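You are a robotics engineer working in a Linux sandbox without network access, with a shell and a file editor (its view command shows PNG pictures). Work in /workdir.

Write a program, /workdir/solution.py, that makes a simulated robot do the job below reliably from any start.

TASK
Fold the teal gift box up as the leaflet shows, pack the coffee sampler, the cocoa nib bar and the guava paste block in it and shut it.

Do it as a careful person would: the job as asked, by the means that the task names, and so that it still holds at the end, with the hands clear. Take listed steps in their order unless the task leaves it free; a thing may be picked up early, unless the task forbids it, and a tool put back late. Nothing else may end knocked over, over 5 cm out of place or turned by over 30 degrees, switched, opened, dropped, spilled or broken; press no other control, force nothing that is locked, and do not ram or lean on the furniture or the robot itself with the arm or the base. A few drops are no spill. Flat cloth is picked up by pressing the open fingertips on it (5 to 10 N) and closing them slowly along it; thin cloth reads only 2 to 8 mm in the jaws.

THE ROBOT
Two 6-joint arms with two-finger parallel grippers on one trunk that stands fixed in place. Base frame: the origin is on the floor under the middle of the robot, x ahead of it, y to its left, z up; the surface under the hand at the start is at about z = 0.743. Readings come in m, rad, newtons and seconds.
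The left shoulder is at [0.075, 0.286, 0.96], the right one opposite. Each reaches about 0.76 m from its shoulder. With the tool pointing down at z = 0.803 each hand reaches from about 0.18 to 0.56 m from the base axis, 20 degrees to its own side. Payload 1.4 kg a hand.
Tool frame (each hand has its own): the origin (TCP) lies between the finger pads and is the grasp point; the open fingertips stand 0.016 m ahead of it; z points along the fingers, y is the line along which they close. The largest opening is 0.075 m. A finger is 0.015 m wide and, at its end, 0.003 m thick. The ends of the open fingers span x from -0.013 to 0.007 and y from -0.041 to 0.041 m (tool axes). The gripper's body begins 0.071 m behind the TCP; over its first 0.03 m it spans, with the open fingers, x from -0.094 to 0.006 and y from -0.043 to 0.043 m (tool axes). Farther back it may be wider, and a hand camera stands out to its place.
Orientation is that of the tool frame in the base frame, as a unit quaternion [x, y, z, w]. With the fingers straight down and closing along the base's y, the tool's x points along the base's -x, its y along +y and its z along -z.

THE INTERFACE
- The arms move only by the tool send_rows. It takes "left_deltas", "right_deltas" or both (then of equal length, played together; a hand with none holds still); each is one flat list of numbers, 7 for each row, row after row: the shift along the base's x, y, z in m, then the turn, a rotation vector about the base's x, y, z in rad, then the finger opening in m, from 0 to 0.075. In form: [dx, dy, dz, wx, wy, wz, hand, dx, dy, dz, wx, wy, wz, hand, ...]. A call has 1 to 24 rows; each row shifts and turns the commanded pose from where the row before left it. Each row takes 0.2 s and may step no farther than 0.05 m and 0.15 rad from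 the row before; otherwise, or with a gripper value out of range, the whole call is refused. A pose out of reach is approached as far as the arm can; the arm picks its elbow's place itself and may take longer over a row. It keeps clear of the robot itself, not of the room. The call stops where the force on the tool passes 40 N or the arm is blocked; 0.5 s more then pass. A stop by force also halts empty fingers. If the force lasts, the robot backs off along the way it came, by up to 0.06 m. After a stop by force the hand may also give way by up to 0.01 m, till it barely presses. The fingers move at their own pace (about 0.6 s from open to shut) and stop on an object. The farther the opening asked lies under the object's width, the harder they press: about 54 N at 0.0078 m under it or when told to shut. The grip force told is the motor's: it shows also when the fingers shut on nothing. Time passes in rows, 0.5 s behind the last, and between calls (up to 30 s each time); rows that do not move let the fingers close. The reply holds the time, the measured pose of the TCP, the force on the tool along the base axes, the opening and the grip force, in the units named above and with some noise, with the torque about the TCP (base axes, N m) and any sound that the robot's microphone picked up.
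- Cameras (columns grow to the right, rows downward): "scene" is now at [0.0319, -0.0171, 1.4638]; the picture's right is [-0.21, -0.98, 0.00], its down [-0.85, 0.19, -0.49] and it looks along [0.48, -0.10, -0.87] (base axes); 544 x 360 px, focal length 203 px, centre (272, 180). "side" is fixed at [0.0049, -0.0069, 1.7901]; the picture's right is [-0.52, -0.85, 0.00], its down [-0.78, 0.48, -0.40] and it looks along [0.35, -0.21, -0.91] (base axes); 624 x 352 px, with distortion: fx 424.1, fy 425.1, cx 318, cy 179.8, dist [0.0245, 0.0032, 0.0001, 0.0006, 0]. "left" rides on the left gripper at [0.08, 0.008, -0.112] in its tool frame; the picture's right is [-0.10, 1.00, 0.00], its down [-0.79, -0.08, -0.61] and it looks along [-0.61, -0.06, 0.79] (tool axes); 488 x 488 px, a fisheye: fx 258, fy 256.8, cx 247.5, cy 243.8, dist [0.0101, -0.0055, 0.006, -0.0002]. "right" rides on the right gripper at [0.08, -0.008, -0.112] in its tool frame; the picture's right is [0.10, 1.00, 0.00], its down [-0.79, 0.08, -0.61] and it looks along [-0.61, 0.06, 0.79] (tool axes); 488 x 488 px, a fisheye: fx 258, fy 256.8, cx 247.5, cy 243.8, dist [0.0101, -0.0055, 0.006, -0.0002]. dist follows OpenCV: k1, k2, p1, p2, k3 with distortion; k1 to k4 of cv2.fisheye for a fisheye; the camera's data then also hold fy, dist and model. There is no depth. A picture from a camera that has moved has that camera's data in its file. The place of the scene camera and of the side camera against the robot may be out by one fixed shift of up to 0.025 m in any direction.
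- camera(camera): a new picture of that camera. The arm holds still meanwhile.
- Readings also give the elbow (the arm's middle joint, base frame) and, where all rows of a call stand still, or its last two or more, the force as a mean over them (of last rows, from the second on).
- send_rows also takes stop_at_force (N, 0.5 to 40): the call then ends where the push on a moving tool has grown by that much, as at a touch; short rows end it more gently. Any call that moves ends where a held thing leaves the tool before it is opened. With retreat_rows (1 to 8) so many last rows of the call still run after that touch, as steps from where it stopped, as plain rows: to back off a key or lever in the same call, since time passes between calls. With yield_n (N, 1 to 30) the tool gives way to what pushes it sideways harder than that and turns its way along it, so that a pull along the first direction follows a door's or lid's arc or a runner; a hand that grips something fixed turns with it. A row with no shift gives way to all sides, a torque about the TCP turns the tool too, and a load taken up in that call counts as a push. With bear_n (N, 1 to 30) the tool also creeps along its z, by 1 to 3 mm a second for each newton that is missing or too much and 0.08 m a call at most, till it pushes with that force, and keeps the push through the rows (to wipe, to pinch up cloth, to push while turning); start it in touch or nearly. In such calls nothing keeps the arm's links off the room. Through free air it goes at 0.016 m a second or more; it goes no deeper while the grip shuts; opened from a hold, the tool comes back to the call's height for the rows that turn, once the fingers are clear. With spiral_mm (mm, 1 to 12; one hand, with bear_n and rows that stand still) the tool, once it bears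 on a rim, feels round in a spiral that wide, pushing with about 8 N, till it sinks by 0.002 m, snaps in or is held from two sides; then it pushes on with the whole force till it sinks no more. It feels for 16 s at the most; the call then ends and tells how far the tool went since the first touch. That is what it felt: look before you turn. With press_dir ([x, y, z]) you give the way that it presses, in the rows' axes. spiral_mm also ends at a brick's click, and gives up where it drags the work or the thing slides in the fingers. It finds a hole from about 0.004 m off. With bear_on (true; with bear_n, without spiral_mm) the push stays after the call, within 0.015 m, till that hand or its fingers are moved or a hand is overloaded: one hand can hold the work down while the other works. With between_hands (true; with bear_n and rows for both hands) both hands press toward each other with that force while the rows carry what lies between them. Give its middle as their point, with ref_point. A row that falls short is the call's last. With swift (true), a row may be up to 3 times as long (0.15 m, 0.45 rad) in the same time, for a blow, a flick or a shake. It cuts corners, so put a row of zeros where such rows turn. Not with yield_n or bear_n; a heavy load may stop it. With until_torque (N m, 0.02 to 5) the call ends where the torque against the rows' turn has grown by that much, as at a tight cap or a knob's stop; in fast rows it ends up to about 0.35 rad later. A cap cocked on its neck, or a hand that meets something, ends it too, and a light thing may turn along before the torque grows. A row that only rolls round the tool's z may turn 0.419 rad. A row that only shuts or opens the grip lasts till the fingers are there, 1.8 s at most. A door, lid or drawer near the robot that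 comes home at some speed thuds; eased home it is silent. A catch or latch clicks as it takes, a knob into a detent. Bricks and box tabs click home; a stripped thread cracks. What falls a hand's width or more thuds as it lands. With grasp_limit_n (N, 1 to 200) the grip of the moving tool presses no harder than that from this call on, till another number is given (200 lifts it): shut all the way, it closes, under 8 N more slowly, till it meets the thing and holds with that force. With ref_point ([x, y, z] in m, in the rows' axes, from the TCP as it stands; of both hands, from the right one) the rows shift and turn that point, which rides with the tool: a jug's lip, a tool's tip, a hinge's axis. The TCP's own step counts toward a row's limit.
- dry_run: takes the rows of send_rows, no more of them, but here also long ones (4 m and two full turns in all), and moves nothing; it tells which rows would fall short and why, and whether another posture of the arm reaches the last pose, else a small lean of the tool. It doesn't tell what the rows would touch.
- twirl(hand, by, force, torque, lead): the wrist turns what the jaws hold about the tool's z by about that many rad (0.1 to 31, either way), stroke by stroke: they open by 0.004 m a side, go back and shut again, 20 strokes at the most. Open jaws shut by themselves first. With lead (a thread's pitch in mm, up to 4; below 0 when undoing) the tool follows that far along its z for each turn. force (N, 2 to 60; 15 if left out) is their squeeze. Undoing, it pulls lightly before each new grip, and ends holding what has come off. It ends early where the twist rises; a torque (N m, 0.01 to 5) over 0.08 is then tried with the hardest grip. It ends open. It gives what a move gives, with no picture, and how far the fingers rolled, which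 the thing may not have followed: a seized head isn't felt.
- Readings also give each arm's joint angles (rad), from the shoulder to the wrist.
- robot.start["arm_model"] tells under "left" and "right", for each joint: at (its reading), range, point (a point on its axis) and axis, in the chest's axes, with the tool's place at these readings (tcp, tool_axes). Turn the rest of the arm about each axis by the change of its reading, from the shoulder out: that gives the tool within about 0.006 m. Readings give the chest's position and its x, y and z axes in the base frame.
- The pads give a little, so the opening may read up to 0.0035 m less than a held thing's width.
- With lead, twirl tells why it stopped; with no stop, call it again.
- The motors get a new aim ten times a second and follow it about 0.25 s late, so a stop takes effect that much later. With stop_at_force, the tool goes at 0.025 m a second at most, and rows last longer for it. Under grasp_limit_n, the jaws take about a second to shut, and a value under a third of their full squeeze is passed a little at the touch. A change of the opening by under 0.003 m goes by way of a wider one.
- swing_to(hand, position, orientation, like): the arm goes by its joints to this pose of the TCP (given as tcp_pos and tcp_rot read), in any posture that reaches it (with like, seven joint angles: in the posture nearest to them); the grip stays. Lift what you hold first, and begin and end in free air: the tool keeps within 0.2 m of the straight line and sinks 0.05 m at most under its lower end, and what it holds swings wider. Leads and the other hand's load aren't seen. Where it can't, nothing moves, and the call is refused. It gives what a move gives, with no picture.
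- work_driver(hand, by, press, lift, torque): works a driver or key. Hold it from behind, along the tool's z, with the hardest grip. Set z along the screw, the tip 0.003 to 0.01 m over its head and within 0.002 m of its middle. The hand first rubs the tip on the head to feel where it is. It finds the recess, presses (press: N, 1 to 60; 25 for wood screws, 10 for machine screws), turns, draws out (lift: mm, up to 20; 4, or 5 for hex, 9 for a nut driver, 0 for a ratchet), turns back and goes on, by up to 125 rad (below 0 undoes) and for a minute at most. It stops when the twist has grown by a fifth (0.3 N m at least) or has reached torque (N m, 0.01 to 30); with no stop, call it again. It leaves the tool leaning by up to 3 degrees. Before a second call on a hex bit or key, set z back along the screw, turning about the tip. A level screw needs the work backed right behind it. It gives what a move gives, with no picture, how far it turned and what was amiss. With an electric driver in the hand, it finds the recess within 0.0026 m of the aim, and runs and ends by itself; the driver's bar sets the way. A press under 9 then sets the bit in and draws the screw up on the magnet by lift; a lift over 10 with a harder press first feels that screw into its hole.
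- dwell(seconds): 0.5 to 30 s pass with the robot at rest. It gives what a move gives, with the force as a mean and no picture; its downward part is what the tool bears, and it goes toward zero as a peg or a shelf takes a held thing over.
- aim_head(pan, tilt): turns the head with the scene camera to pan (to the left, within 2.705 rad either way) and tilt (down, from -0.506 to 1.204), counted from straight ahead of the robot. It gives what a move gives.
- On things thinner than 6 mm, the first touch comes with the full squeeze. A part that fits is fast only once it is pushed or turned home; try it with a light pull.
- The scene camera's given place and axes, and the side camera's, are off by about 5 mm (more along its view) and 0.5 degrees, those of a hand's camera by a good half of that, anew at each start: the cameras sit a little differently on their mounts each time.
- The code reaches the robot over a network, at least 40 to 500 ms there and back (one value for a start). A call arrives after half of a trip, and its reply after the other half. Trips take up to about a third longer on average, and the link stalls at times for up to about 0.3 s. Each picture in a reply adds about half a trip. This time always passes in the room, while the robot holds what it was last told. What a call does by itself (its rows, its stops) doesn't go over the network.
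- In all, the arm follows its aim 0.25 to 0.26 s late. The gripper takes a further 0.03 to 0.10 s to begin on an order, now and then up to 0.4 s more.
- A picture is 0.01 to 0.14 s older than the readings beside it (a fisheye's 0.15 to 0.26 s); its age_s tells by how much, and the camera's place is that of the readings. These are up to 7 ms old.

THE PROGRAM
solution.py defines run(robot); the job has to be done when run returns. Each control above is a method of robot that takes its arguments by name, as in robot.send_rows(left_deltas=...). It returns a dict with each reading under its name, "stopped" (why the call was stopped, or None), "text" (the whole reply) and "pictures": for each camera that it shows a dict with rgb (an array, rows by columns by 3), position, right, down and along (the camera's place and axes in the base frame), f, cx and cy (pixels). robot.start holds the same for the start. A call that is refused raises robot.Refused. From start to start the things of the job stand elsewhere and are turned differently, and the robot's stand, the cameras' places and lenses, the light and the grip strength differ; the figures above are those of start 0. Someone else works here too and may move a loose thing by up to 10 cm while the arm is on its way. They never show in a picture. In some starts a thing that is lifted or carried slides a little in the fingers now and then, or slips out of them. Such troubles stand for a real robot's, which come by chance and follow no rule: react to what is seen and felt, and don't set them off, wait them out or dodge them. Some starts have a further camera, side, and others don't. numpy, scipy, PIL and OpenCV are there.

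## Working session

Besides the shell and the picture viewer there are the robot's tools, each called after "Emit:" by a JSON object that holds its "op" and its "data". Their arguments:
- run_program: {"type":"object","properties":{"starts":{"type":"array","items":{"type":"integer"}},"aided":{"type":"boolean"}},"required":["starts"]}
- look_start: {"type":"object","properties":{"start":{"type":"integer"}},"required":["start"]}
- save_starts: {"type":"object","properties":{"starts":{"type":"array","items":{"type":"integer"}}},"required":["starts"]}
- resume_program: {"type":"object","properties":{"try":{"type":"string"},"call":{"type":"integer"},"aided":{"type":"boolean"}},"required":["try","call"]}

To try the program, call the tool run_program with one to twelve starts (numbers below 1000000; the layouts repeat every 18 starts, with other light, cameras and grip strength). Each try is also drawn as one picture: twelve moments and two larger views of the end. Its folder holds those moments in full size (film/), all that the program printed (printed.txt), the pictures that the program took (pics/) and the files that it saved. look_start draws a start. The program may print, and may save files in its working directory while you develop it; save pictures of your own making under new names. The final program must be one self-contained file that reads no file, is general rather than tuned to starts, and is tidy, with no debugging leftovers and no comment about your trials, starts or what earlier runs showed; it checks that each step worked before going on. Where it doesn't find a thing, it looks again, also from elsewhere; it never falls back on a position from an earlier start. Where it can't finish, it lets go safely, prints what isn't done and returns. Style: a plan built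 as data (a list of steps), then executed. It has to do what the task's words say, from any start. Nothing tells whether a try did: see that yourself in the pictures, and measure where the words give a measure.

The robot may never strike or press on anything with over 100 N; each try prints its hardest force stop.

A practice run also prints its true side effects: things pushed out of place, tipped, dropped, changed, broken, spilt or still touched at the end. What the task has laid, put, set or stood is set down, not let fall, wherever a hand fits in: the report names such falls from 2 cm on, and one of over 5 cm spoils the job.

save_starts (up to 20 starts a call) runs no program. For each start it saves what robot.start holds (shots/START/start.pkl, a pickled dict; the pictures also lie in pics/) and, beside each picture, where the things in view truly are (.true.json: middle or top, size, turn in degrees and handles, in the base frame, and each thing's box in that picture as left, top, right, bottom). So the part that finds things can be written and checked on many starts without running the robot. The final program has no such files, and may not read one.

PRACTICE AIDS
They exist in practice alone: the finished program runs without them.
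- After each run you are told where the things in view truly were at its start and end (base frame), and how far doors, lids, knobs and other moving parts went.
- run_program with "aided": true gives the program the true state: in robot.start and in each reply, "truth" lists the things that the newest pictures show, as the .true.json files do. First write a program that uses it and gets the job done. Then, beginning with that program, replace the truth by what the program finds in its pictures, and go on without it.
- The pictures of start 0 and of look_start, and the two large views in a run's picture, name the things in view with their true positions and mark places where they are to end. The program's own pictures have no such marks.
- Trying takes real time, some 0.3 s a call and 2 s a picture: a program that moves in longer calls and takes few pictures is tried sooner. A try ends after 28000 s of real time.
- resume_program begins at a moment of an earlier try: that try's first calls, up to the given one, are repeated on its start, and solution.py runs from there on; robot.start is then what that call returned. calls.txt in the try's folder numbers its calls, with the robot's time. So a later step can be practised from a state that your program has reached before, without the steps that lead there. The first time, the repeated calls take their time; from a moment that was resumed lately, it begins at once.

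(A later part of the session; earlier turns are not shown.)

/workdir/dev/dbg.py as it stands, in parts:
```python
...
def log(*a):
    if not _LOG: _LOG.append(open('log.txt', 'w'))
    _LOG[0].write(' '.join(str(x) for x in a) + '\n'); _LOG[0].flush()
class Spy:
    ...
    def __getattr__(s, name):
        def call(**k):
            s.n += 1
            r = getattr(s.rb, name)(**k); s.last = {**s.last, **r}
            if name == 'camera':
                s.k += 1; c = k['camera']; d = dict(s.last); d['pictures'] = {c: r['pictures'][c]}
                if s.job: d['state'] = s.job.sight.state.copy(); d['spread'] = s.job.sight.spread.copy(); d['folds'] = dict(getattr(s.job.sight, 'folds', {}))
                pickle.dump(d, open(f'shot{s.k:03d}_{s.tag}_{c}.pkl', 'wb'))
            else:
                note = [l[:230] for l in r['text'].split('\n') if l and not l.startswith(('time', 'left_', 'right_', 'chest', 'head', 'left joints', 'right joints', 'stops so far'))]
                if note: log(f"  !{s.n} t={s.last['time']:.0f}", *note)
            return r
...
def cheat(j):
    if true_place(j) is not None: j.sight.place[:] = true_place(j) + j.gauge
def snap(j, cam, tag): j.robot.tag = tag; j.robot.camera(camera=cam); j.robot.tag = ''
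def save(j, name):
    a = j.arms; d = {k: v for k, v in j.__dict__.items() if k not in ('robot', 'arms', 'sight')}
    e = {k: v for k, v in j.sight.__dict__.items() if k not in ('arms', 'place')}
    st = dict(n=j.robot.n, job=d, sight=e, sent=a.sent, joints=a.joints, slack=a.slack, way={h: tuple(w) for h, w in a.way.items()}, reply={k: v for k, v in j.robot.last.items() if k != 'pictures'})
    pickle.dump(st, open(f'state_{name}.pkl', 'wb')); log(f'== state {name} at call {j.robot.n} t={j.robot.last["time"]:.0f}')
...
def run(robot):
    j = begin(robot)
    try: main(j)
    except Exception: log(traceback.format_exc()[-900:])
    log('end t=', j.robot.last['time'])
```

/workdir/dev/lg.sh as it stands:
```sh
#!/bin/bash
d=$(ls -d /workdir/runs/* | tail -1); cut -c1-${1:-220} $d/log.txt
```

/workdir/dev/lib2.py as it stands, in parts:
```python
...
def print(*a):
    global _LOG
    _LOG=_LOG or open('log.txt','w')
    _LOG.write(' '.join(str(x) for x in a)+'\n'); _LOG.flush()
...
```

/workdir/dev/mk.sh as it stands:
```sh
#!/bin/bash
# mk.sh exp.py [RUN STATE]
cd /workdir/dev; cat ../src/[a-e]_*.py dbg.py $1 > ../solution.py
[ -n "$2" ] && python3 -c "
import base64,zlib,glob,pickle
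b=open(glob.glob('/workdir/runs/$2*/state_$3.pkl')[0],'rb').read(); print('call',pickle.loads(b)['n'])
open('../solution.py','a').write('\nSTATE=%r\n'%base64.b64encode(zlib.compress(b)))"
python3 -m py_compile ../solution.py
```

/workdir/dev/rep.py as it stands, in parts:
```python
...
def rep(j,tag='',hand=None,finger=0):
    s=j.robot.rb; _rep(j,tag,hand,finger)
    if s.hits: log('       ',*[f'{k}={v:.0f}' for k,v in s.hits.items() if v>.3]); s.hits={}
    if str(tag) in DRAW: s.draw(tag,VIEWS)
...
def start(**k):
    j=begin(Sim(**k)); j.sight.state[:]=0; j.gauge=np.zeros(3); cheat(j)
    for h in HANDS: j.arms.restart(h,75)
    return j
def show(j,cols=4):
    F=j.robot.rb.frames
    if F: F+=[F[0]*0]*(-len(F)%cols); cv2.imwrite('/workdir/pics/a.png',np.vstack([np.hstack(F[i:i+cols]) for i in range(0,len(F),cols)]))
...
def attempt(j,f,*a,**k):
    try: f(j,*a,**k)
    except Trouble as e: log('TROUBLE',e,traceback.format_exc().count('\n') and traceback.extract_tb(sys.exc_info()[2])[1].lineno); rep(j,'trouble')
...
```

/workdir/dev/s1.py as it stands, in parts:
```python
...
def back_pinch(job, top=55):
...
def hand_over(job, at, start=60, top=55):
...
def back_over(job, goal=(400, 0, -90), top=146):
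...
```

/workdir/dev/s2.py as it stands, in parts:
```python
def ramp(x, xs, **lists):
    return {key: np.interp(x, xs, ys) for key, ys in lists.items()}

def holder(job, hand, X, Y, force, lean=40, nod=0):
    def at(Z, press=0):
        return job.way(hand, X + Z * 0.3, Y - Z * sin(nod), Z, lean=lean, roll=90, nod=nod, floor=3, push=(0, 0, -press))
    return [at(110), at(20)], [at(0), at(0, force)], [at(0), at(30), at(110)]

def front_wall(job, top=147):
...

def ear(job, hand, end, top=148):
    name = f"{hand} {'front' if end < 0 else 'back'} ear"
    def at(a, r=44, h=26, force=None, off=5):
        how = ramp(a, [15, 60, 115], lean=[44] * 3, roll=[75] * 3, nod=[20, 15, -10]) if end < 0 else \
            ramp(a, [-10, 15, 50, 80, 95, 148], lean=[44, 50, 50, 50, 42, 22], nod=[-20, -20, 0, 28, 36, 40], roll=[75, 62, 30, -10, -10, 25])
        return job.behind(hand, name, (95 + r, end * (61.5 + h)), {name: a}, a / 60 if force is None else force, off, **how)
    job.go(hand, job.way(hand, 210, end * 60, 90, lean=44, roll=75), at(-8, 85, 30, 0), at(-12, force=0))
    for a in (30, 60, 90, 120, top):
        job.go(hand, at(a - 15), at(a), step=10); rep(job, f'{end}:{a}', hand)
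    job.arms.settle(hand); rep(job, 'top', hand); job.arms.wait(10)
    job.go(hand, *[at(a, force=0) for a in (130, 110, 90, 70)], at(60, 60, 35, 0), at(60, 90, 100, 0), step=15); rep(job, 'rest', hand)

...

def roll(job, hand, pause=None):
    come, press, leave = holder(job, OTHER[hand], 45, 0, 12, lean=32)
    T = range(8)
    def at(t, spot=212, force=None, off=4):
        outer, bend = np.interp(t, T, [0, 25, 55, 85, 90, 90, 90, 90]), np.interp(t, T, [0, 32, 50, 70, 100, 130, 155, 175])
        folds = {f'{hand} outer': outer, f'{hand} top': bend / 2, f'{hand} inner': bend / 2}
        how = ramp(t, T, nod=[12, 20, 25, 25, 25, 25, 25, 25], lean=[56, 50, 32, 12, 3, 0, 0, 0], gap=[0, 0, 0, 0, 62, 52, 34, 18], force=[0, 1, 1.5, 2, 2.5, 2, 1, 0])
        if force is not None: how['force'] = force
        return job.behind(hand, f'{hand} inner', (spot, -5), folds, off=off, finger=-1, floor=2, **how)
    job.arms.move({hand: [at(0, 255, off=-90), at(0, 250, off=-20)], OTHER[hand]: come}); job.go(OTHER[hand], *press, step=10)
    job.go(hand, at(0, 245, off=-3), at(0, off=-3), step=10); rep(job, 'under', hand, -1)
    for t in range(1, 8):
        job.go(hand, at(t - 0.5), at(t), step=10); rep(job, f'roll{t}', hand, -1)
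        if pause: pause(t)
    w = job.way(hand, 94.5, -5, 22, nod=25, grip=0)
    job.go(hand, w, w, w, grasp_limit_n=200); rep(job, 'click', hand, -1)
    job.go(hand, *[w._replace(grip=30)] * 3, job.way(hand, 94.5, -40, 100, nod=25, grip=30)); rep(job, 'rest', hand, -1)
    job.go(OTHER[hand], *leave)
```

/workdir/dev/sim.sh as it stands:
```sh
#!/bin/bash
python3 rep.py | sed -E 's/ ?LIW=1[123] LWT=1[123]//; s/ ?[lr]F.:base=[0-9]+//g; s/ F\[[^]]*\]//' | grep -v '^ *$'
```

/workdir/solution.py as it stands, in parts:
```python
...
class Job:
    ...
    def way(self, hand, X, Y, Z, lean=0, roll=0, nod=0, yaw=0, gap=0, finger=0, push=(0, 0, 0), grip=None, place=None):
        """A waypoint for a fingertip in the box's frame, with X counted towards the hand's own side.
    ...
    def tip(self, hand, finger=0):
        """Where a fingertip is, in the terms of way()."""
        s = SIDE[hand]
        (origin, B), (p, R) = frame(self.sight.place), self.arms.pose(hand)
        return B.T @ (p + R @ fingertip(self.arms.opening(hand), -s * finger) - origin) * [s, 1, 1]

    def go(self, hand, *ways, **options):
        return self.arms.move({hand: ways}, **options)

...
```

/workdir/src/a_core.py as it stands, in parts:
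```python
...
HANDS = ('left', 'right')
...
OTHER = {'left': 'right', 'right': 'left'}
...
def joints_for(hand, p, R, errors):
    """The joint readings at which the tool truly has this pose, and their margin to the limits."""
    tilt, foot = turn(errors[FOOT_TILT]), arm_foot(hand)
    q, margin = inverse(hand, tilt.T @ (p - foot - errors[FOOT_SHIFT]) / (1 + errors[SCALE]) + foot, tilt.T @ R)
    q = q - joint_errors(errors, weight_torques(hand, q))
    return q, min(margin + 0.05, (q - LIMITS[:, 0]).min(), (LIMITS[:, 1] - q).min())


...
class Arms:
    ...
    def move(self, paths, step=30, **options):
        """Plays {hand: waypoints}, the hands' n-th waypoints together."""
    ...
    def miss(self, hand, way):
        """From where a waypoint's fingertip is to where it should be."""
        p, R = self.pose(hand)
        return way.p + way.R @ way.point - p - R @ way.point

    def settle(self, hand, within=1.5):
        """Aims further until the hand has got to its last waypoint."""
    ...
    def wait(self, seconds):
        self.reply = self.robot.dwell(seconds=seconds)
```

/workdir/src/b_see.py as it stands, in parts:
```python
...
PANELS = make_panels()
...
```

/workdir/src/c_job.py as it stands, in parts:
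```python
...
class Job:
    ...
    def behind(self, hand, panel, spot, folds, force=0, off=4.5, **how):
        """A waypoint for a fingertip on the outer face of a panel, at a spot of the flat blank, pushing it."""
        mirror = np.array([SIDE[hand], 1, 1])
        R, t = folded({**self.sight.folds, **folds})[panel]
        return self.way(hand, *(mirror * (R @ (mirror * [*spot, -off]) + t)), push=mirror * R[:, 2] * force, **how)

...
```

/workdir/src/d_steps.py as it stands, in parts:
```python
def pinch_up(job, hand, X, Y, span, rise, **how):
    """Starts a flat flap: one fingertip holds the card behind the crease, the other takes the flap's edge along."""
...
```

View /workdir/pics/a.png

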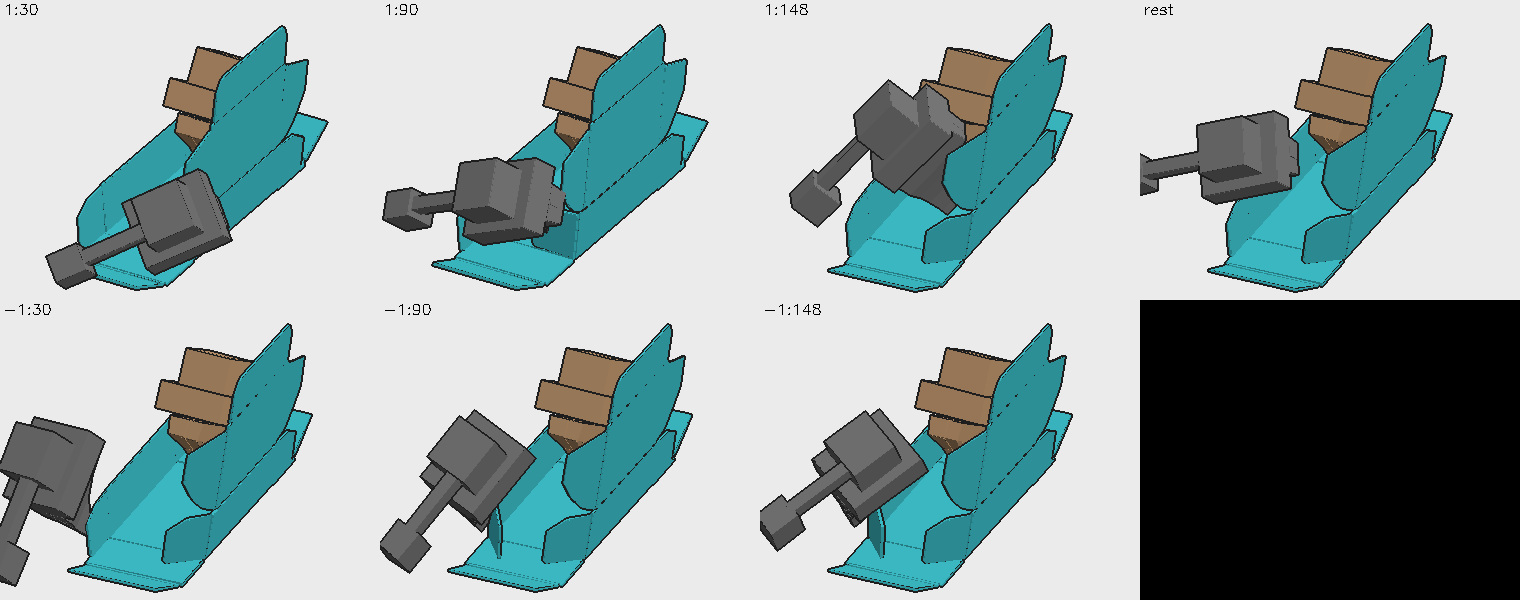

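```bash
cd /workdir/dev && python3 - <<'EOF'
s=open('s2.py').read()
a=s.index('def ear(job'); b=s.index('def roll(job')
new='''def ear(job, hand, end, top=95):
    name = f"{hand} {'front' if end < 0 else 'back'} ear"
    how = dict(lean=44, roll=80, nod=10) if end < 0 else dict(lean=52, roll=0, nod=0)
    def at(a, r=42, h=20, force=None, off=6 if end < 0 else 9):
        return job.behind(hand, name, (95 + r, end * (61.5 + h)), {name: a}, max(a, 0) / 70 if force is None else force, off, **how)
    job.go(hand, job.way(hand, 220, end * 85, 80, **how), at(-15, 85, 25, 0), at(-18, force=0))
    for a in (30, 60, top):
        job.go(hand, at(a - 15), at(a), step=10); rep(job, f'{end}:{a}', hand)
    job.arms.wait(4)
    job.go(hand, at(70, force=0), at(50, force=0), job.way(hand, 190, end * 30, 70, **how), step=15); rep(job, 'rest', hand)

def both_ears(job, hand):
    def at(X, gap, Z=14, force=0):
        return job.way(hand, X, 0, Z, lean=42, roll=90, nod=4, gap=gap, push=(-force, 0, 0))
    job.go(hand, at(190, 60, 70), at(155, 60, 22))
    for X, gap in ((125, 56), (110, 40), (95, 32), (75, 40), (62, 56), (58, 75)):
        job.go(hand, at(X, gap, force=2), at(X, gap, force=2), step=10); rep(job, f'X{X}', hand)
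    job.arms.settle(hand); job.arms.wait(10)
    job.go(hand, at(62, 50), at(80, 32), at(110, 32), at(170, 32, 60), step=10); rep(job, 'rest2', hand)

def ears(job, hand):
    come, press, leave = holder(job, OTHER[hand], 45, 0, 12, lean=32, nod=10)
    job.go(OTHER[hand], *come); job.go(OTHER[hand], *press, step=10)
    ear(job, hand, 1); ear(job, hand, -1); both_ears(job, hand)
    job.go(OTHER[hand], *leave)

'''
s=s[:a]+new+s[b:]
open('s2.py','w').write(s)
EOF
./sim.sh <<'EOF'
exec(open('s1.py').read()+open('s2.py').read())
F={'BW':83,'FW':86,'RIW':12,'RWT':12,'LIW':12,'LWT':12}
j=start(place=(400,0,-90),folds=F); j.sight.folds.update(back=83,front=86)
DRAW=('1:30','1:95','-1:95','X125','X95','X58','rest2'); VIEWS=((-120,30),)
attempt(j,ears,'right'); show(j)
EOF
```

```text
4 1:30 r[136  52  23] g-3 box[400   0 -90] BW=85 FW=86 RBE=26 RIW=12 RWT=12
        rF+:RBE=1
5 1:60 r[124  36  25] g-3 box[400   0 -90] BW=85 FW=86 RBE=53 RIW=12 RWT=12
        rF+:RBE=1
6 1:95 r[101  26  26] g-3 box[400   0 -90] BW=84 FW=86 RBE=85 RIW=12 RWT=12
        rF+:RBE=1
8 rest r[190  30  70] g-3 box[400   0 -90] BW=82 FW=86 RBE=48 RIW=12 RWT=12
        rF+:RBE=1
10 -1:30 r[134 -50  22] g-3 box[400   0 -90] BW=82 FW=91 RBE=48 RFE=22 RIW=12 RWT=12
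        rF+:RFE=0 rF-:RFE=0
11 -1:60 r[122 -34  21] g-3 box[400   0 -90] BW=82 FW=91 RBE=48 RFE=54 RIW=12 RWT=12
        rF-:RFE=1 rF+:RFE=1
12 -1:95 r[100 -25  21] g-3 box[400   0 -90] BW=82 FW=91 RBE=48 RFE=93 RIW=12 RWT=12
        rF-:RFE=2 rF+:RFE=2
14 rest r[190 -30  70] g-3 box[400   0 -90] BW=82 FW=86 RBE=48 RFE=53 RIW=12 RWT=12
        rF-:RFE=2 rF+:RFE=1
16 X125 r[120   0  17] g56 box[400   0 -90] BW=81 FW=86 RBE=68 RFE=62 RIW=12 RWT=12
        rF+:RBE=2 rF-:RFE=0
17 X110 r[106   2  18] g40 box[400   0 -90] BW=81 FW=85 RBE=85 RFE=84 RIW=12 RWT=12
        rF-:RFE=2 rF+:RBE=1
18 X95 r[94  1 17] g32 box[400   0 -90] BW=83 FW=87 RBE=100 RFE=101 RIW=12 RWT=12
        rF-:RFE=2 rF+:RBE=1
19 X75 r[80  5 15] g40 box[400   0 -90] BW=84 FW=90 RBE=120 RFE=122 RIW=12 RWT=12
        rF-:RFE=4 rF+:RBE=2
20 X62 r[70  6 14] g56 box[400   0 -90] BW=82 FW=89 RBE=137 RFE=139 RIW=12 RWT=12
        rF-:RFE=2 rF+:RBE=2
21 X58 r[63  4 16] g75 box[400   0 -90] BW=77 FW=81 RBE=149 RFE=147 RIW=12 RWT=12
        rF-:RFE=4 rF+:RBE=4
24 rest2 r[170   0  60] g32 box[400   0 -90] BW=81 FW=84 RBE=87 RFE=89 RIW=12 RWT=12
        rF-:RFE=9 rF+:RBE=12
```

```bash
cd /workdir/dev && python3 - <<'EOF'
s=open('s2.py').read()
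s=s.replace("job.go(hand, at(62, 50), at(80, 32), at(110, 32), at(170, 32, 60), step=10)","job.go(hand, at(58, 40), at(58, 10), at(58, 10, 30), at(70, 10, 75), at(150, 10, 100), step=10)")
open('s2.py','w').write(s)
EOF
./sim.sh <<'EOF'
exec(open('s1.py').read()+open('s2.py').read())
F={'BW':81,'FW':84,'RIW':12,'RWT':12,'LIW':12,'LWT':12,'RBE':87,'RFE':87,'LBE':87,'LFE':87}
j=start(place=(400,0,-90),folds=F); j.sight.folds.update(back=83,front=86)
DRAW=('under','roll1','roll2','roll3','roll4','roll5','roll6','roll7','click','rest'); VIEWS=((-150,15),)
attempt(j,roll,'right'); show(j,5)
EOF
```

```text
3 under r[213  -5   4] g-3 box[400   0 -90] BW=80 FW=84 LBE=87 LFE=87 RBE=87 RFE=87 RIW=12 RWT=12
4 roll1 r[188  -4  67] g-3 box[400   0 -90] BW=80 FW=84 LBE=87 LFE=87 RBE=87 RFE=87 RIW=21 ROW=21 RWT=22
        rF-:RIW=0 rF+:RIW=1
5 roll2 r[130  -4 103] g-3 box[400   0 -90] BW=80 FW=84 LBE=87 LFE=87 RBE=87 RFE=87 RIW=28 ROW=51 RWT=31
        rF+:RIW=1
6 roll3 r[68 -4 91] g-3 box[400   0 -89] BW=80 FW=84 LBE=87 LFE=87 RBE=87 RFE=88 RIW=38 ROW=79 RWT=42
        rF+:RIW=1
7 roll4 r[54 -6 66] g62 box[400   0 -89] BW=80 FW=84 LBE=87 LFE=87 RBE=87 RFE=88 RIW=54 ROW=77 RWT=57
        rF+:RIW=1 rF-:RIW=3
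8 roll5 r[52 -4 54] g52 box[401   1 -89] BW=82 FW=84 LBE=87 LFE=87 RBE=102 RFE=90 RIW=73 ROW=88 RWT=46
        rF-:RIW=6
9 roll6 r[64 -2 37] g34 box[401   1 -88] BW=82 FW=84 LBE=87 LFE=87 RBE=90 RFE=90 RIW=77 ROW=90 RWT=68
        rF-:RIW=9
10 roll7 r[80 -1 31] g19 box[401   1 -88] BW=82 FW=84 LBE=87 LFE=87 RBE=90 RFE=90 RIW=93 ROW=89 RWT=75
        rF-:RIW=6 rF+:ROW=10
11 click r[89 -1 30] g10 box[401   1 -88] BW=83 FW=84 LBE=87 LFE=87 RBE=90 RFE=90 RIW=91 ROW=89 RWT=90
        rF+:ROW=36 rF-:RIW=25
12 rest r[ 79 -40  99] g30 box[401   1 -88] BW=84 FW=84 LBE=87 LFE=87 RBE=90 RFE=90 RIW=90 ROW=90 RWT=90
        rF+:ROW=18 rF-:RIW=14
```

View /workdir/pics/a.png

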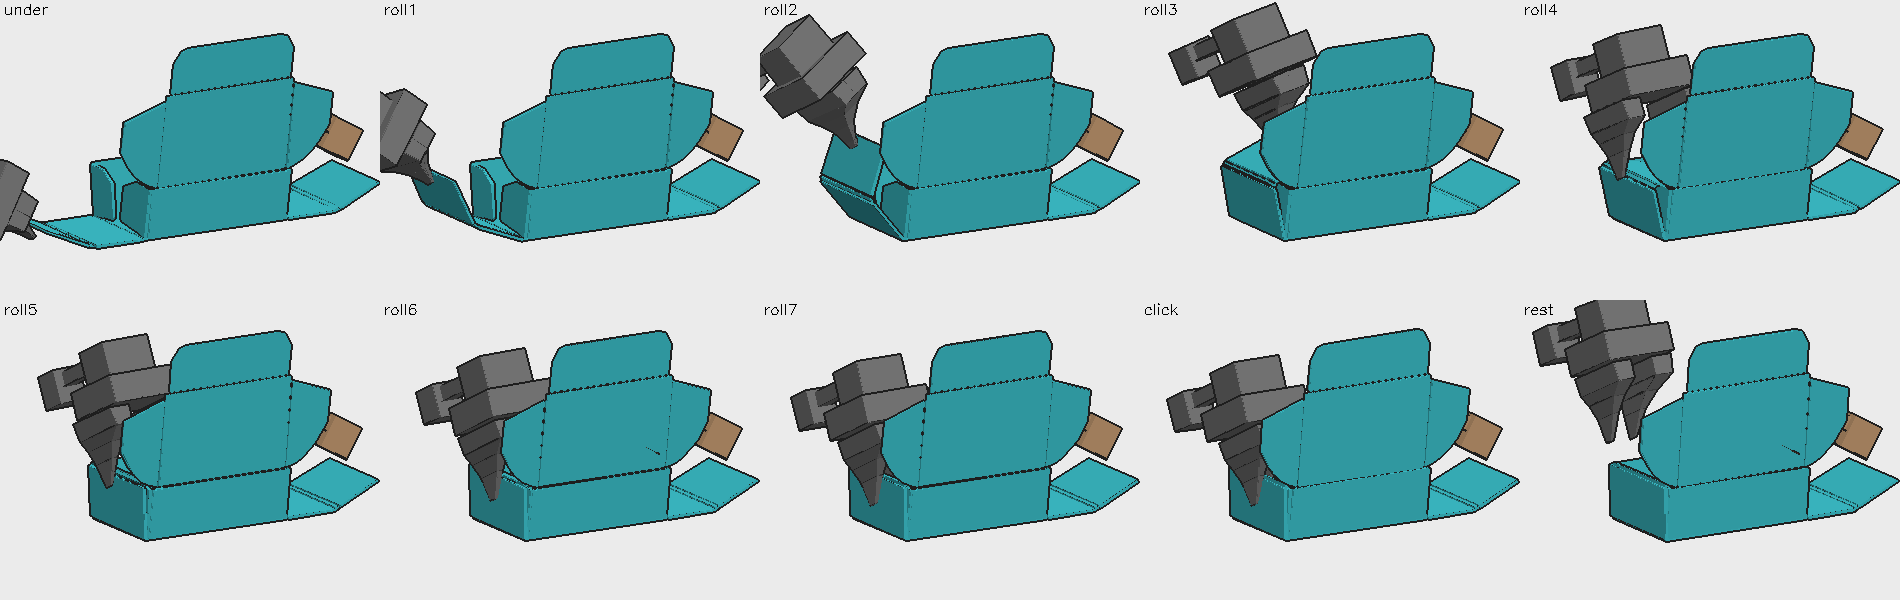

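```bash
cd /workdir/dev && grep -n "pinch_up" e1[3-9].py | head; cat e13.py; cat > e21.py <<'EOF'
def away(j, hand): j.go(hand, j.way(hand, 260, -30, 170, gap=75), step=45)
def main(j):
    j.sight.folds = dict.fromkeys(list(PANELS)[1:], 0.0); cheat(j)
    for h in HANDS:
        away(j, OTHER[h]); pinch_up(j, h, 160, 0, 70, dict(lean=-50), finger=-1); cheat(j)
    pinch_up(j, 'right', 55, -54.5, 71, dict(nod=-34), roll=90, finger=1); cheat(j); save(j, 'pinched')
    at = back_pinch(j); hand_over(j, at, 62); back_over(j); j.sight.folds['back'] = 81; cheat(j); save(j, 'bw')
    front_wall(j); j.sight.folds['front'] = 85; cheat(j); save(j, 'fw'); snap(j, 'scene', 'fw')
    for h in ('right', 'left'):
        ears(j, h); cheat(j); save(j, 'ears' + h[0]); snap(j, 'scene', 'ears')
    for h in ('right', 'left'):
        roll(j, h); cheat(j); save(j, 'roll' + h[0]); snap(j, 'scene', 'roll')
EOF
sed -i 's#cat ../src/\[a-e\]_\*.py dbg.py \$1#cat ../src/[a-e]_*.py dbg.py s1.py s2.py $1#' mk.sh; ./mk.sh e21.py 020 cal; ./sim.sh <<'EOF' | grep -v '^  ' | cut -c1-150 | awk 'NR%4==0'
exec(open('s1.py').read()+open('s2.py').read()+open('e21.py').read())
j=start(place=(370,-21,-84))
attempt(j,main)
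EOF
```

```text
e17.py:12:    pinch_up(j,h,109,53.5,70,dict(nod=45),roll=90,finger=-1); snap(j,h,'rest'); cheat(j); save(j,'bw1')
e19.py:11:    pinch_up(job, hand, 55, -54.5, 71, dict(nod=-34), roll=90, finger=1)

def main(j):
    W=j.way; j.park(); j.find_blank(); log(j.sight.note,j.sight.place)
    j.calibrate([((130,-20,150),dict(lean=10)),((110,40,110),dict(lean=25,roll=70))],place=(340,0,-90)); log(j.sight.note,j.sight.place); gauge(j)
    h='right'; goal=np.array([350.,0,-90])
    j.go('left',W('left',260,0,150,gap=75,place=goal),step=45)
    j.go(h,W(h,0,0,40,gap=75)); j.go(h,W(h,0,0,3,gap=75),W(h,0,0,3,gap=75,push=(0,0,-8)),step=12); rep(j,'press',h)
    d=rot_z(-90).T@np.r_[(goal-j.sight.place)[:2],0]; d*=3/np.linalg.norm(d)
    j.go(h,W(h,0,0,3,gap=75,push=d+(0,0,-8)),W(h,0,0,3,gap=75,push=d+(0,0,-8),place=goal),step=12); rep(j,'drag',h)
    p,R=j.arms.pose(h); j.go(h,Way(p,R,75,np.zeros(3)),Way(p+[0,0,60],R,75,np.zeros(3))); rep(j,'up',h)
    j.sight.box_moved(20,4); cheat(j)
    j.calibrate([((110,-40,130),dict(lean=5)),((170,0,50),dict(lean=-10)),((90,-90,60),dict(lean=20,roll=90)),((120,90,60),dict(lean=35,nod=15))]); log(j.sight.note,j.sight.place); gauge(j)
    j.go('left',W('left',260,0,150,gap=75),step=45)
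    j.go(h,W(h,45,-54.5,25,roll=90,gap=75,finger=1)); save(j,'cal'); snap(j,h,'above')
    P=dict(roll=90,gap=75,finger=1,nod=2.3)
    j.go(h,W(h,45,-54.5,3,**P),W(h,45,-54.5,3,push=(0,0,-20),**P),step=8); rep(j,'land',h,1); log(j.tip(h,-1)); snap(j,h,'land')
    P.update(gap=71,grip=0)
    j.go(h,W(h,45,-54.5,3,push=(0,0,-20),**P),W(h,45,-54.5,3,push=(0,0,-20),**P),grasp_limit_n=12); j.arms.reply=j.robot.dwell(seconds=1); rep(j,'shut',h,1); log(j.robot.last['right_grip_force']); snap(j,h,'shut')
    for n in(-4,-10,-20,-30,-40):
        P.update(nod=n); j.go(h,W(h,45,-54.5,3,push=(0,0,-20),**P)); rep(j,f'nod{n}',h,1)
    snap(j,h,'top'); P.update(grip=75)
    j.go(h,W(h,45,-54.5,3,push=(0,0,-5),**P),W(h,45,-54.5,3,push=(0,0,-5),**P),W(h,45,-75,50,**P)); rep(j,'rest',h,1); snap(j,h,'rest')
call 28
4 trouble  box[369 -20 -84] 
```

```bash
cd /workdir/dev && ./sim.sh <<'EOF' | cut -c1-150
exec(open('s1.py').read()+open('s2.py').read()+open('e21.py').read())
j=start(place=(370,-21,-84))
attempt(j,main)
EOF
grep -n "lean=-\|160" e1[4-8].py | head
```

```text
3 land l[161  -1   3] g75 box[370 -21 -84] 
        lF-:LOW=21 lF+:table=4
4 shut l[162  -1   3] g68 box[369 -20 -84] 
        lF+:table=32 lF-:LOW=26 lF+:LIW=6
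TROUBLE the left hand cannot reach 102
4 trouble  box[369 -20 -84] 
e18.py:18:    j.go(h,W(h,160,0,90,gap=75,finger=-1))
e18.py:19:    pinch(160,0,70,'lean',(-10,-30,-50),4,1,finger=-1); save(j,'sw1')
```

```bash
cd /workdir/dev && ./sim.sh <<'EOF' | cut -c1-150
j=start(place=(370,-21,-84))
for pl in ((290,0,-90),(330,0,-90),(370,-21,-84),(400,0,-90)):
  for h in HANDS:
    for X,f,sg in ((160,-1,-1),(-160,1,1)):
        print(pl,h,X,[round(joints_for(h,*j.way(h,X,0,z,lean=sg*l,finger=f,gap=70,place=pl)[:2],j.arms.errors[h])[1],2) for l,z in ((0,90),(0,3),(30,3),(40,3),(50,3))])
EOF
```

```text
(290, 0, -90) left 160 [np.float64(0.74), np.float64(0.79), np.float64(0.65), np.float64(0.46), np.float64(0.25)]
(290, 0, -90) left -160 [np.float64(-1.0), np.float64(-0.67), np.float64(1.02), np.float64(1.0), np.float64(0.96)]
(290, 0, -90) right 160 [np.float64(0.74), np.float64(0.79), np.float64(0.65), np.float64(0.46), np.float64(0.25)]
(290, 0, -90) right -160 [np.float64(-1.0), np.float64(-0.67), np.float64(1.02), np.float64(1.0), np.float64(0.96)]
(330, 0, -90) left 160 [np.float64(0.7), np.float64(0.97), np.float64(0.6), np.float64(0.41), np.float64(0.19)]
(330, 0, -90) left -160 [np.float64(-1.51), np.float64(-1.17), np.float64(1.03), np.float64(1.06), np.float64(0.99)]
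(330, 0, -90) right 160 [np.float64(0.7), np.float64(0.97), np.float64(0.6), np.float64(0.41), np.float64(0.19)]
(330, 0, -90) right -160 [np.float64(-1.51), np.float64(-1.17), np.float64(1.03), np.float64(1.06), np.float64(0.99)]
(370, -21, -84) left 160 [np.float64(0.66), np.float64(0.97), np.float64(0.45), np.float64(0.23), np.float64(-0.02)]
(370, -21, -84) left -160 [np.float64(-2.75), np.float64(-2.41), np.float64(0.43), np.float64(0.94), np.float64(0.96)]
(370, -21, -84) right 160 [np.float64(0.61), np.float64(0.9), np.float64(0.61), np.float64(0.45), np.float64(0.25)]
(370, -21, -84) right -160 [np.float64(-1.41), np.float64(-1.07), np.float64(0.96), np.float64(1.02), np.float64(0.88)]
(400, 0, -90) left 160 [np.float64(0.58), np.float64(0.86), np.float64(0.46), np.float64(0.26), np.float64(0.01)]
(400, 0, -90) left -160 [np.float64(-2.57), np.float64(-2.23), np.float64(0.32), np.float64(0.91), np.float64(0.93)]
(400, 0, -90) right 160 [np.float64(0.58), np.float64(0.86), np.float64(0.46), np.float64(0.26), np.float64(0.01)]
(400, 0, -90) right -160 [np.float64(-2.57), np.float64(-2.23), np.float64(0.32), np.float64(0.91), np.float64(0.93)]
```

```bash
cd /workdir/dev && sed -i 's/lean=-50/lean=-42/' e21.py && ./mk.sh e21.py 020 cal; ./sim.sh <<'EOF' | grep -v '^  ' | cut -c1-150 | grep -E "rest|TROUB|troub|grip|both"
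exec(open('s1.py').read()+open('s2.py').read()+open('e21.py').read())
j=start(place=(370,-21,-84))
attempt(j,main)
EOF
```

```text
call 28
6 rest l[160   0  50] g75 box[370 -23 -83] LIW=19
12 rest r[160   0  50] g75 box[371 -20 -84] LIW=19 RIW=19
17 rest r[ 55 -55  50] g75 box[375 -19 -83] FW=13 LIW=19 RIW=19
23 grip l[133  78  41] g3 box[370 -20 -83] BW=60 FW=13 LIW=19 RBE=3 RIW=19
27 both r[133  61  47] g3 box[372 -21 -83] tilt1 z0.7464 BW=86 FW=13 LIW=19 RIW=19 ROW=-2
34 rest r[203  65  57] g50 box[400  -1 -89] BW=78 FW=13 LIW=19 RIW=19
45 rest r[  55 -101  104] g52 box[400  -1 -89] BW=78 FW=87 LIW=19 RIW=19
54 rest r[190  30  70] g-3 box[400  -2 -89] BW=78 FW=87 LIW=19 RBE=48 RIW=19
60 rest r[190 -30  70] g-3 box[400  -2 -89] BW=78 FW=87 LIW=19 RBE=48 RFE=53 RIW=19
71 rest2 r[150   0 100] g10 box[401  -1 -89] BW=78 FW=87 LIW=19 RBE=88 RFE=91 RIW=19
80 rest l[190  30  70] g-3 box[401  -1 -89] BW=79 FW=88 LBE=48 LIW=19 RBE=88 RFE=88 RIW=19
86 rest l[190 -30  70] g-3 box[401  -1 -89] BW=79 FW=89 LBE=48 LFE=53 LIW=19 RBE=88 RFE=89 RIW=19
97 rest2 l[150   0 100] g10 box[401  -1 -89] BW=79 FW=87 LBE=88 LFE=91 LIW=19 RBE=88 RFE=90 RIW=19
110 rest r[ 81 -38 100] g30 box[401   0 -89] BW=79 FW=87 LBE=88 LFE=91 LIW=19 RBE=88 RFE=83 RIW=33 ROW=22 RWT=50
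123 rest l[ 81 -39 100] g30 box[401   1 -89] BW=79 FW=87 LBE=88 LFE=91 LIW=54 LOW=50 LWT=40 RBE=88 RFE=83 RIW=33 ROW=22 RWT=50
```

Emit:
{"op": "resume_program", "data": {"try": "020_start4", "call": 28, "aided": true}}

```text
start 4: the program ran to its end; ended at 156 s after 39 calls; force stops 1, the hardest at 40 N; side effects: none; picture: runs/030_start4/film.png
truly, at the start (base frame, m): teal gift box middle [0.388, -0.04, 0.744], turned -82.0 degrees; coffee sampler middle [0.506, 0.228, 0.753], turned -143.0 degrees; teal gift box inside top [0.392, -0.039, 0.746], turned -82.0 degrees; cocoa nib bar middle [0.626, 0.323, 0.751], turned -95.0 degrees; guava paste block middle [0.291, -0.434, 0.751], turned -54.0 degrees; teal gift box right front ear middle [0.313, -0.174, 0.744], turned to -0.0 degrees (shut 90.0, open 0.0); teal gift box front wall middle [0.295, -0.052, 0.744], turned to 0.0 degrees (shut 90.0, open 0.0); teal gift box right outer wall middle [0.406, -0.169, 0.744], turned to -0.0 degrees (shut 90.0, open 0.0); teal gift box right wall top middle [0.411, -0.205, 0.744], turned to 0.0 degrees (shut 90.0, open 0.0); teal gift box right inner wall middle [0.416, -0.24, 0.744], turned to 0.0 degrees (shut 90.0, open 0.0); teal gift box right back ear middle [0.497, -0.148, 0.744], turned to 0.0 degrees (shut 90.0, open 0.0); teal gift box left front ear middle [0.28, 0.069, 0.744], turned to -0.0 degrees (shut 90.0, open 0.0); teal gift box back wall middle [0.482, -0.026, 0.744], turned to -0.0 degrees (shut 90.0, open 0.0); teal gift box left outer wall middle [0.37, 0.09, 0.745], turned to 0.0 degrees (shut 90.0, open 0.0); teal gift box left wall top middle [0.365, 0.126, 0.745], turned to 0.0 degrees (shut 90.0, open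 0.0); teal gift box left back ear middle [0.463, 0.095, 0.744], turned to 0.0 degrees (shut 90.0, open 0.0)
truly, at the end (base frame, m): teal gift box middle [0.401, -0.008, 0.744], turned -90.0 degrees; coffee sampler middle [0.506, 0.228, 0.753], turned -143.0 degrees; teal gift box inside top [0.405, -0.008, 0.746], turned -90.0 degrees; cocoa nib bar middle [0.626, 0.323, 0.751], turned -95.0 degrees; guava paste block middle [0.291, -0.434, 0.751], turned -54.0 degrees; teal gift box left back ear middle [0.468, 0.115, 0.775], turned to -0.2 degrees (shut 90.0, open 0.0); teal gift box right front ear middle [0.31, -0.131, 0.751], turned to 0.0 degrees (shut 90.0, open 0.0); teal gift box left outer wall middle [0.401, 0.123, 0.745], turned to 0.5 degrees (shut 90.0, open 0.0); teal gift box front wall middle [0.308, -0.008, 0.751], turned to 12.4 degrees (shut 90.0, open 0.0); teal gift box back wall middle [0.469, -0.007, 0.777], turned to 79.1 degrees (shut 90.0, open 0.0); teal gift box left wall top middle [0.401, 0.159, 0.745], turned to 0.8 degrees (shut 90.0, open 0.0); teal gift box left lid wing middle [0.484, 0.104, 0.868], turned to 1.2 degrees (shut 90.0, open 0.0); teal gift box left front ear middle [0.309, 0.114, 0.751], turned to 0.4 degrees (shut 90.0, open 0.0); teal gift box left inner wall middle [0.401, 0.193, 0.755], turned to 17.0 degrees (shut 90.0, open 0.0); teal gift box lid middle [0.485, -0.007, 0.867], turned to 1.2 degrees (shut 90.0, open 0.0); teal gift box right outer wall middle [0.402, -0.139, 0.745], turned to 0.3 degrees (shut 90.0, open 0.0)
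truly, parts that move: teal gift box right front ear turns from 90 (shut) to 0 (open) degrees: -0 at the start, -0 to -0 on the way, 0 at the end; teal gift box front wall turns from 90 (shut) to 0 (open) degrees: 0 at the start, 0 to 12.5 on the way, 12.4 at the end; teal gift box right outer wall turns from 90 (shut) to 0 (open) degrees: -0 at the start, -2 to 0.7 on the way, 0.3 at the end; teal gift box right wall top turns from 90 (shut) to 0 (open) degrees: 0 at the start, 0 to 4 on the way, 0.8 at the end; teal gift box right inner wall turns from 90 (shut) to 0 (open) degrees: 0 at the start, 0 to 42.5 on the way, 16.5 at the end; teal gift box right back ear turns from 90 (shut) to 0 (open) degrees: 0 at the start, -1.8 to 10.6 on the way, 0.8 at the end; teal gift box left front ear turns from 90 (shut) to 0 (open) degrees: -0 at the start, -0 to 0.5 on the way, 0.4 at the end; teal gift box back wall turns from 90 (shut) to 0 (open) degrees: -0 at the start, -0.1 to 85.5 on the way, 79.1 at the end
```

```bash
cd /workdir/dev && ./lg.sh 150
```

```text
31 land l[164  -2   2] g75 F[ 1  1 25] box[370 -21 -84] 
32 shut l[164  -2   2] g68 F[ 1  2 24] box[370 -20 -84] 
33 risen l[162  -3   3] g64 F[-6 -5 23] box[370 -20 -84] LIW=43 LWT=5
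34 rest l[160  -1  48] g75 F[ 5  5 -1] box[370 -22 -84] LIW=17
37 land r[162  -1   0] g75 F[ 0 -1 24] box[370 -22 -84] LIW=17
38 shut r[164  -1   0] g68 F[ 0  1 22] box[370 -24 -84] LIW=17
39 risen r[161  -1   1] g63 F[ 3 -2 21] box[370 -24 -84] LIW=17 RIW=42 RWT=4
40 rest r[160   0  50] g75 F[-2  4 -2] box[370 -22 -84] LIW=17 RIW=17
42 land r[ 56 -60   1] g75 F[ 2  1 22] box[370 -22 -84] LIW=17 RIW=17
43 shut r[ 57 -59   1] g69 F[ 0 -1 20] box[369 -22 -84] LIW=17 RIW=17
44 risen r[ 56 -61   1] g49 F[ 1 -2 20] box[370 -22 -84] FW=12 LIW=17 RIW=17
45 rest r[ 55 -54  49] g75 F[-2  4 -1] box[369 -22 -84] FW=12 LIW=17 RIW=17
== state pinched at call 45 t=95
47 land r[115  54   2] g74 F[ 1 -4 22] box[369 -22 -84] LIW=17 RIW=17
48 shut r[113  65   0] g58 F[ 0  0 19] box[371 -22 -84] LIW=17 RIW=17
49 risen r[114  59   6] g57 F[0 4 7] box[366 -23 -84] BW=52 LIW=17 RBE=11 RIW=17
50 in l[134  80  38] g75 F[-1  6 -2] box[366 -23 -84] BW=52 LIW=17 RBE=11 RIW=17
52 grip l[134  76  39] g3 F[ 0  6 -2] box[363 -24 -83] BW=54 LBE=-2 LIW=17 LLW=2 RBE=10 RIW=17
53 let go l[133  74  40] g2 F[ 0  4 -1] box[362 -25 -84] tilt1 z0.746 BW=58 LIW=17 RIW=17 ROW=-2
54 88 l[131  56  48] g2 F[ 0  6 -1] box[361 -26 -85] tilt2 z0.747 BW=84 LIW=17 RIW=17
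56 both r[134  61  45] g2 F[2 5 0] box[366 -27 -83] tilt1 z0.747 BW=85 LIW=17 RBE=2 RIW=17 ROW=-2
57 moved r[136  61  44] g2 F[1 2 1] box[395 -11 -88] tilt1 z0.747 BW=86 LBE=-2 LIW=17 RBE=2 RIW=17 ROW=-2
58 120 r[134  38  42] g2 F[2 7 0] box[395  -7 -90] tilt1 z0.747 LIW=17 RIW=17 ROW=-2
59 135 r[133  30  36] g2 F[2 2 4] box[396  -6 -90] tilt1 z0.747 LIW=17 RIW=17 ROW=-2
60 146 r[135  27  37] g3 F[5 0 9] box[396  -6 -91] tilt4 z0.749 LBE=-2 LIW=17 LLW=2 RBE=-2 RIW=17
63 back r[135  65  45] g2 F[-1 -6  0] box[400  -6 -90] tilt1 z0.747 BW=85 LIW=17 RIW=17
64 rest r[202  65  57] g50 F[-2 -7 -1] box[400  -6 -90] LIW=17 RIW=16
== state bw at call 64 t=149
  !67 t=156 stopped in row 5 (right hand): the force on the tool passed its limit at 40 N (the readings are from after the stop); the commanded pose i
Traceback (most recent call last):
  File "solution.py", line 608, in run
    try: main(j)
         ~~~~^^^
  File "solution.py", line 715, in main
    front_wall(j); j.sight.folds['front'] = 85; cheat(j); save(j, 'fw'); snap(j, 'scene', 'fw')
    ~~~~~~~~~~^^^
  File "solution.py", line 657, in front_wall
    job.go(hand, at(4, 76, 0), at(4, 56, 0), step=10); rep(job, 'under', hand, -1)
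    ~~~~~~^^^^^^^^^^^^^^^^^^^^^^^^^^^^^^^^^^^^^^^^^^^
  File "solution.py", line 488, in go
    return self.arms.move({hand: ways}, **options)
           ~~~~~~~~~~~~~~^^^^^^^^^^^^^^^^^^^^^^^^^
  File "solution.py", line 224, in move
    raise Trouble(self.reply['stopped'] or f'the {short[0]} hand fell short')
<run_path>.Trouble: stopped in row 5 (right hand): the force on the tool passed its limit at 40 N (the readings are from after the stop); the commande

end t= 155.9
```

```bash
cd /workdir; ls runs/030_start4; tail -5 runs/030_start4/calls.txt | cut -c1-400; grep -n "stopped" -A30 runs/030_start4/printed.txt | head -20; cd dev; python3 - <<'EOF'
s=open('dbg.py').read()
s=s.replace("    except Exception: log(traceback.format_exc()[-900:])","""    except Exception as e:
        log('EXC', repr(e)[:150], [f'{f.name}:{f.lineno}' for f in traceback.extract_tb(e.__traceback__)][1:])
        for h in HANDS: rep(j, 'exc', h, -1); log('   other finger', j.tip(h, 1)); snap(j, h, 'exc')
        snap(j, 'scene', 'exc')""")
s=s.replace("note = [l[:230]","note = [l[:110]")
open('dbg.py','w').write(s)
EOF
cat > e22.py <<'EOF'
def main(j):
    hand = 'right'; job = j; come, press, leave = holder(job, 'left', 55, 30, 14, nod=15)
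    def at(a, r=50, force=None, off=2):
        return job.behind(hand, 'front', (55, -61.5 - r), {'front': a}, a / 35 if force is None else force, off, lean=30, roll=90, finger=-1, floor=2, **ramp(a, [25, 60, 120], nod=[30, 22, 0], gap=[60, 55, 40]))
    log(j.sight.place, j.gauge)
    job.arms.move({hand: [at(60, 110, 0), at(20, 85, 0)], 'left': come}); rep(job, 'come', hand, -1); log(job.arms.miss(hand, at(20, 85, 0)))
    job.go('left', *press, step=10); rep(job, 'hold', 'left'); save(j, 'hold')
    for r in (85, 76, 70, 64, 56):
        w = at(4, r, 0); job.go(hand, w, step=10); rep(job, r, hand, -1); log(job.arms.miss(hand, w), job.tip(hand, 1)); snap(j, hand, str(r))
EOF
./mk.sh e22.py 030 bw
```

```text
calls.txt
film
film.png
log.txt
pics
printed.txt
shot001_in_left.pkl
shot002_over_scene.pkl
solution.py
state_bw.pkl
state_pinched.pkl
63 145.6 s send_rows
64 148.6 s send_rows
65 152.1 s send_rows
66 154.0 s send_rows
67 155.9 s send_rows
call 64
```

Emit:
{"op": "resume_program", "data": {"try": "030_start4", "call": 64, "aided": true}}

```text
start 4: the program ran to its end; ended at 167 s after 14 calls; force stops 1, the hardest at 46 N; side effects: giftbox is still touched; picture: runs/031_start4/film.png
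truly, at the start (base frame, m): teal gift box middle [0.388, -0.04, 0.744], turned -82.0 degrees; coffee sampler middle [0.506, 0.228, 0.753], turned -143.0 degrees; teal gift box inside top [0.392, -0.039, 0.746], turned -82.0 degrees; cocoa nib bar middle [0.626, 0.323, 0.751], turned -95.0 degrees; guava paste block middle [0.291, -0.434, 0.751], turned -54.0 degrees; teal gift box right front ear middle [0.313, -0.174, 0.744], turned to -0.0 degrees (shut 90.0, open 0.0); teal gift box front wall middle [0.295, -0.052, 0.744], turned to 0.0 degrees (shut 90.0, open 0.0); teal gift box right outer wall middle [0.406, -0.169, 0.744], turned to -0.0 degrees (shut 90.0, open 0.0); teal gift box right wall top middle [0.411, -0.205, 0.744], turned to 0.0 degrees (shut 90.0, open 0.0); teal gift box right inner wall middle [0.416, -0.24, 0.744], turned to 0.0 degrees (shut 90.0, open 0.0); teal gift box right back ear middle [0.497, -0.148, 0.744], turned to 0.0 degrees (shut 90.0, open 0.0); teal gift box left front ear middle [0.28, 0.069, 0.744], turned to -0.0 degrees (shut 90.0, open 0.0); teal gift box back wall middle [0.482, -0.026, 0.744], turned to -0.0 degrees (shut 90.0, open 0.0); teal gift box left outer wall middle [0.37, 0.09, 0.745], turned to 0.0 degrees (shut 90.0, open 0.0); teal gift box left wall top middle [0.365, 0.126, 0.745], turned to 0.0 degrees (shut 90.0, open 0.0); teal gift box left back ear middle [0.463, 0.095, 0.744], turned to 0.0 degrees (shut 90.0, open 0.0)
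truly, at the end (base frame, m): teal gift box middle [0.402, -0.008, 0.744], turned -90.0 degrees; coffee sampler middle [0.506, 0.228, 0.753], turned -143.0 degrees; teal gift box inside top [0.406, -0.008, 0.746], turned -90.0 degrees; cocoa nib bar middle [0.626, 0.323, 0.751], turned -95.0 degrees; guava paste block middle [0.291, -0.434, 0.751], turned -54.0 degrees; teal gift box left back ear middle [0.469, 0.114, 0.775], turned to -0.2 degrees (shut 90.0, open 0.0); teal gift box right front ear middle [0.31, -0.131, 0.751], turned to 0.0 degrees (shut 90.0, open 0.0); teal gift box left outer wall middle [0.402, 0.123, 0.745], turned to 0.4 degrees (shut 90.0, open 0.0); teal gift box front wall middle [0.309, -0.008, 0.751], turned to 12.4 degrees (shut 90.0, open 0.0); teal gift box back wall middle [0.47, -0.008, 0.777], turned to 78.9 degrees (shut 90.0, open 0.0); teal gift box left wall top middle [0.402, 0.159, 0.745], turned to 0.8 degrees (shut 90.0, open 0.0); teal gift box left lid wing middle [0.486, 0.103, 0.868], turned to 1.2 degrees (shut 90.0, open 0.0); teal gift box left front ear middle [0.31, 0.114, 0.751], turned to 0.4 degrees (shut 90.0, open 0.0); teal gift box left inner wall middle [0.402, 0.192, 0.755], turned to 17.0 degrees (shut 90.0, open 0.0); teal gift box lid middle [0.486, -0.008, 0.867], turned to 1.1 degrees (shut 90.0, open 0.0); teal gift box right outer wall middle [0.402, -0.139, 0.745], turned to 0.2 degrees (shut 90.0, open 0.0)
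truly, parts that move: teal gift box right front ear turns from 90 (shut) to 0 (open) degrees: -0 at the start, -0 to -0 on the way, 0 at the end; teal gift box front wall turns from 90 (shut) to 0 (open) degrees: 0 at the start, 0 to 12.5 on the way, 12.4 at the end; teal gift box right outer wall turns from 90 (shut) to 0 (open) degrees: -0 at the start, -2 to 0.7 on the way, 0.2 at the end; teal gift box right wall top turns from 90 (shut) to 0 (open) degrees: 0 at the start, 0 to 4 on the way, 0.8 at the end; teal gift box right inner wall turns from 90 (shut) to 0 (open) degrees: 0 at the start, 0 to 42.5 on the way, 16.5 at the end; teal gift box right back ear turns from 90 (shut) to 0 (open) degrees: 0 at the start, -1.8 to 10.6 on the way, 0.8 at the end; teal gift box left front ear turns from 90 (shut) to 0 (open) degrees: -0 at the start, -0 to 0.5 on the way, 0.4 at the end; teal gift box back wall turns from 90 (shut) to 0 (open) degrees: -0 at the start, -0.1 to 85.5 on the way, 78.9 at the end
```

```bash
cd /workdir/dev && ./lg.sh 150; python3 v.py - 3 1
```

```text
[401.5  -2.5 -90.2] [ 1.5  3.5 -0.2]
65 come r[  57 -143   27] g60 F[1 2 2] box[400  -6 -90] BW=80 FW=12 LIW=17
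[0.5 2.4 1.3]
66 hold l[58 27  7] g0 F[-4 -7 19] box[401  -7 -90] BW=79 FW=12 LIW=17
== state hold at call 66 t=154
67 85 r[  58 -147    6] g60 F[ 2 -1  8] box[401  -7 -90] BW=79 FW=12 LIW=17
[ 0.1  2.9 -0.7] [ 57.6 -94.4  36.4]
69 76 r[  59 -145    6] g60 F[  6 -11  14] box[401  -7 -90] BW=79 FW=12 LIW=17
[ 7.6  3.8 -0.2] [ 58.3 -92.6  35.4]
71 70 r[  59 -144    6] g60 F[ 12 -17  26] box[401  -7 -90] BW=79 FW=12 LIW=17
[12.8  3.9  0.1] [ 58.2 -91.4  34.2]
73 64 r[  59 -144    6] g60 F[ 12 -17  26] box[401  -7 -90] BW=79 FW=12 LIW=17
[18.3  3.9  0.1] [ 57.9 -90.2  32.9]
  !75 t=164 stopped in row 1 (right hand): the force on the tool passed its limit at 46 N (the readings are from after the
EXC Trouble('stopped in row 1 (right hand): the force on the tool passed its limit at 46 N (the readings are from after the stop); the commanded pose 
75 exc l[53 32 12] g0 F[0 2 0] box[402  -8 -90] BW=79 FW=12 LIW=17
   other finger [53.1 32.3 12.4]
76 exc r[  58 -146    6] g60 F[-1  0  3] box[402  -8 -90] BW=79 FW=12 LIW=17
   other finger [ 56.6 -91.5  32.3]
end t= 164.0
```

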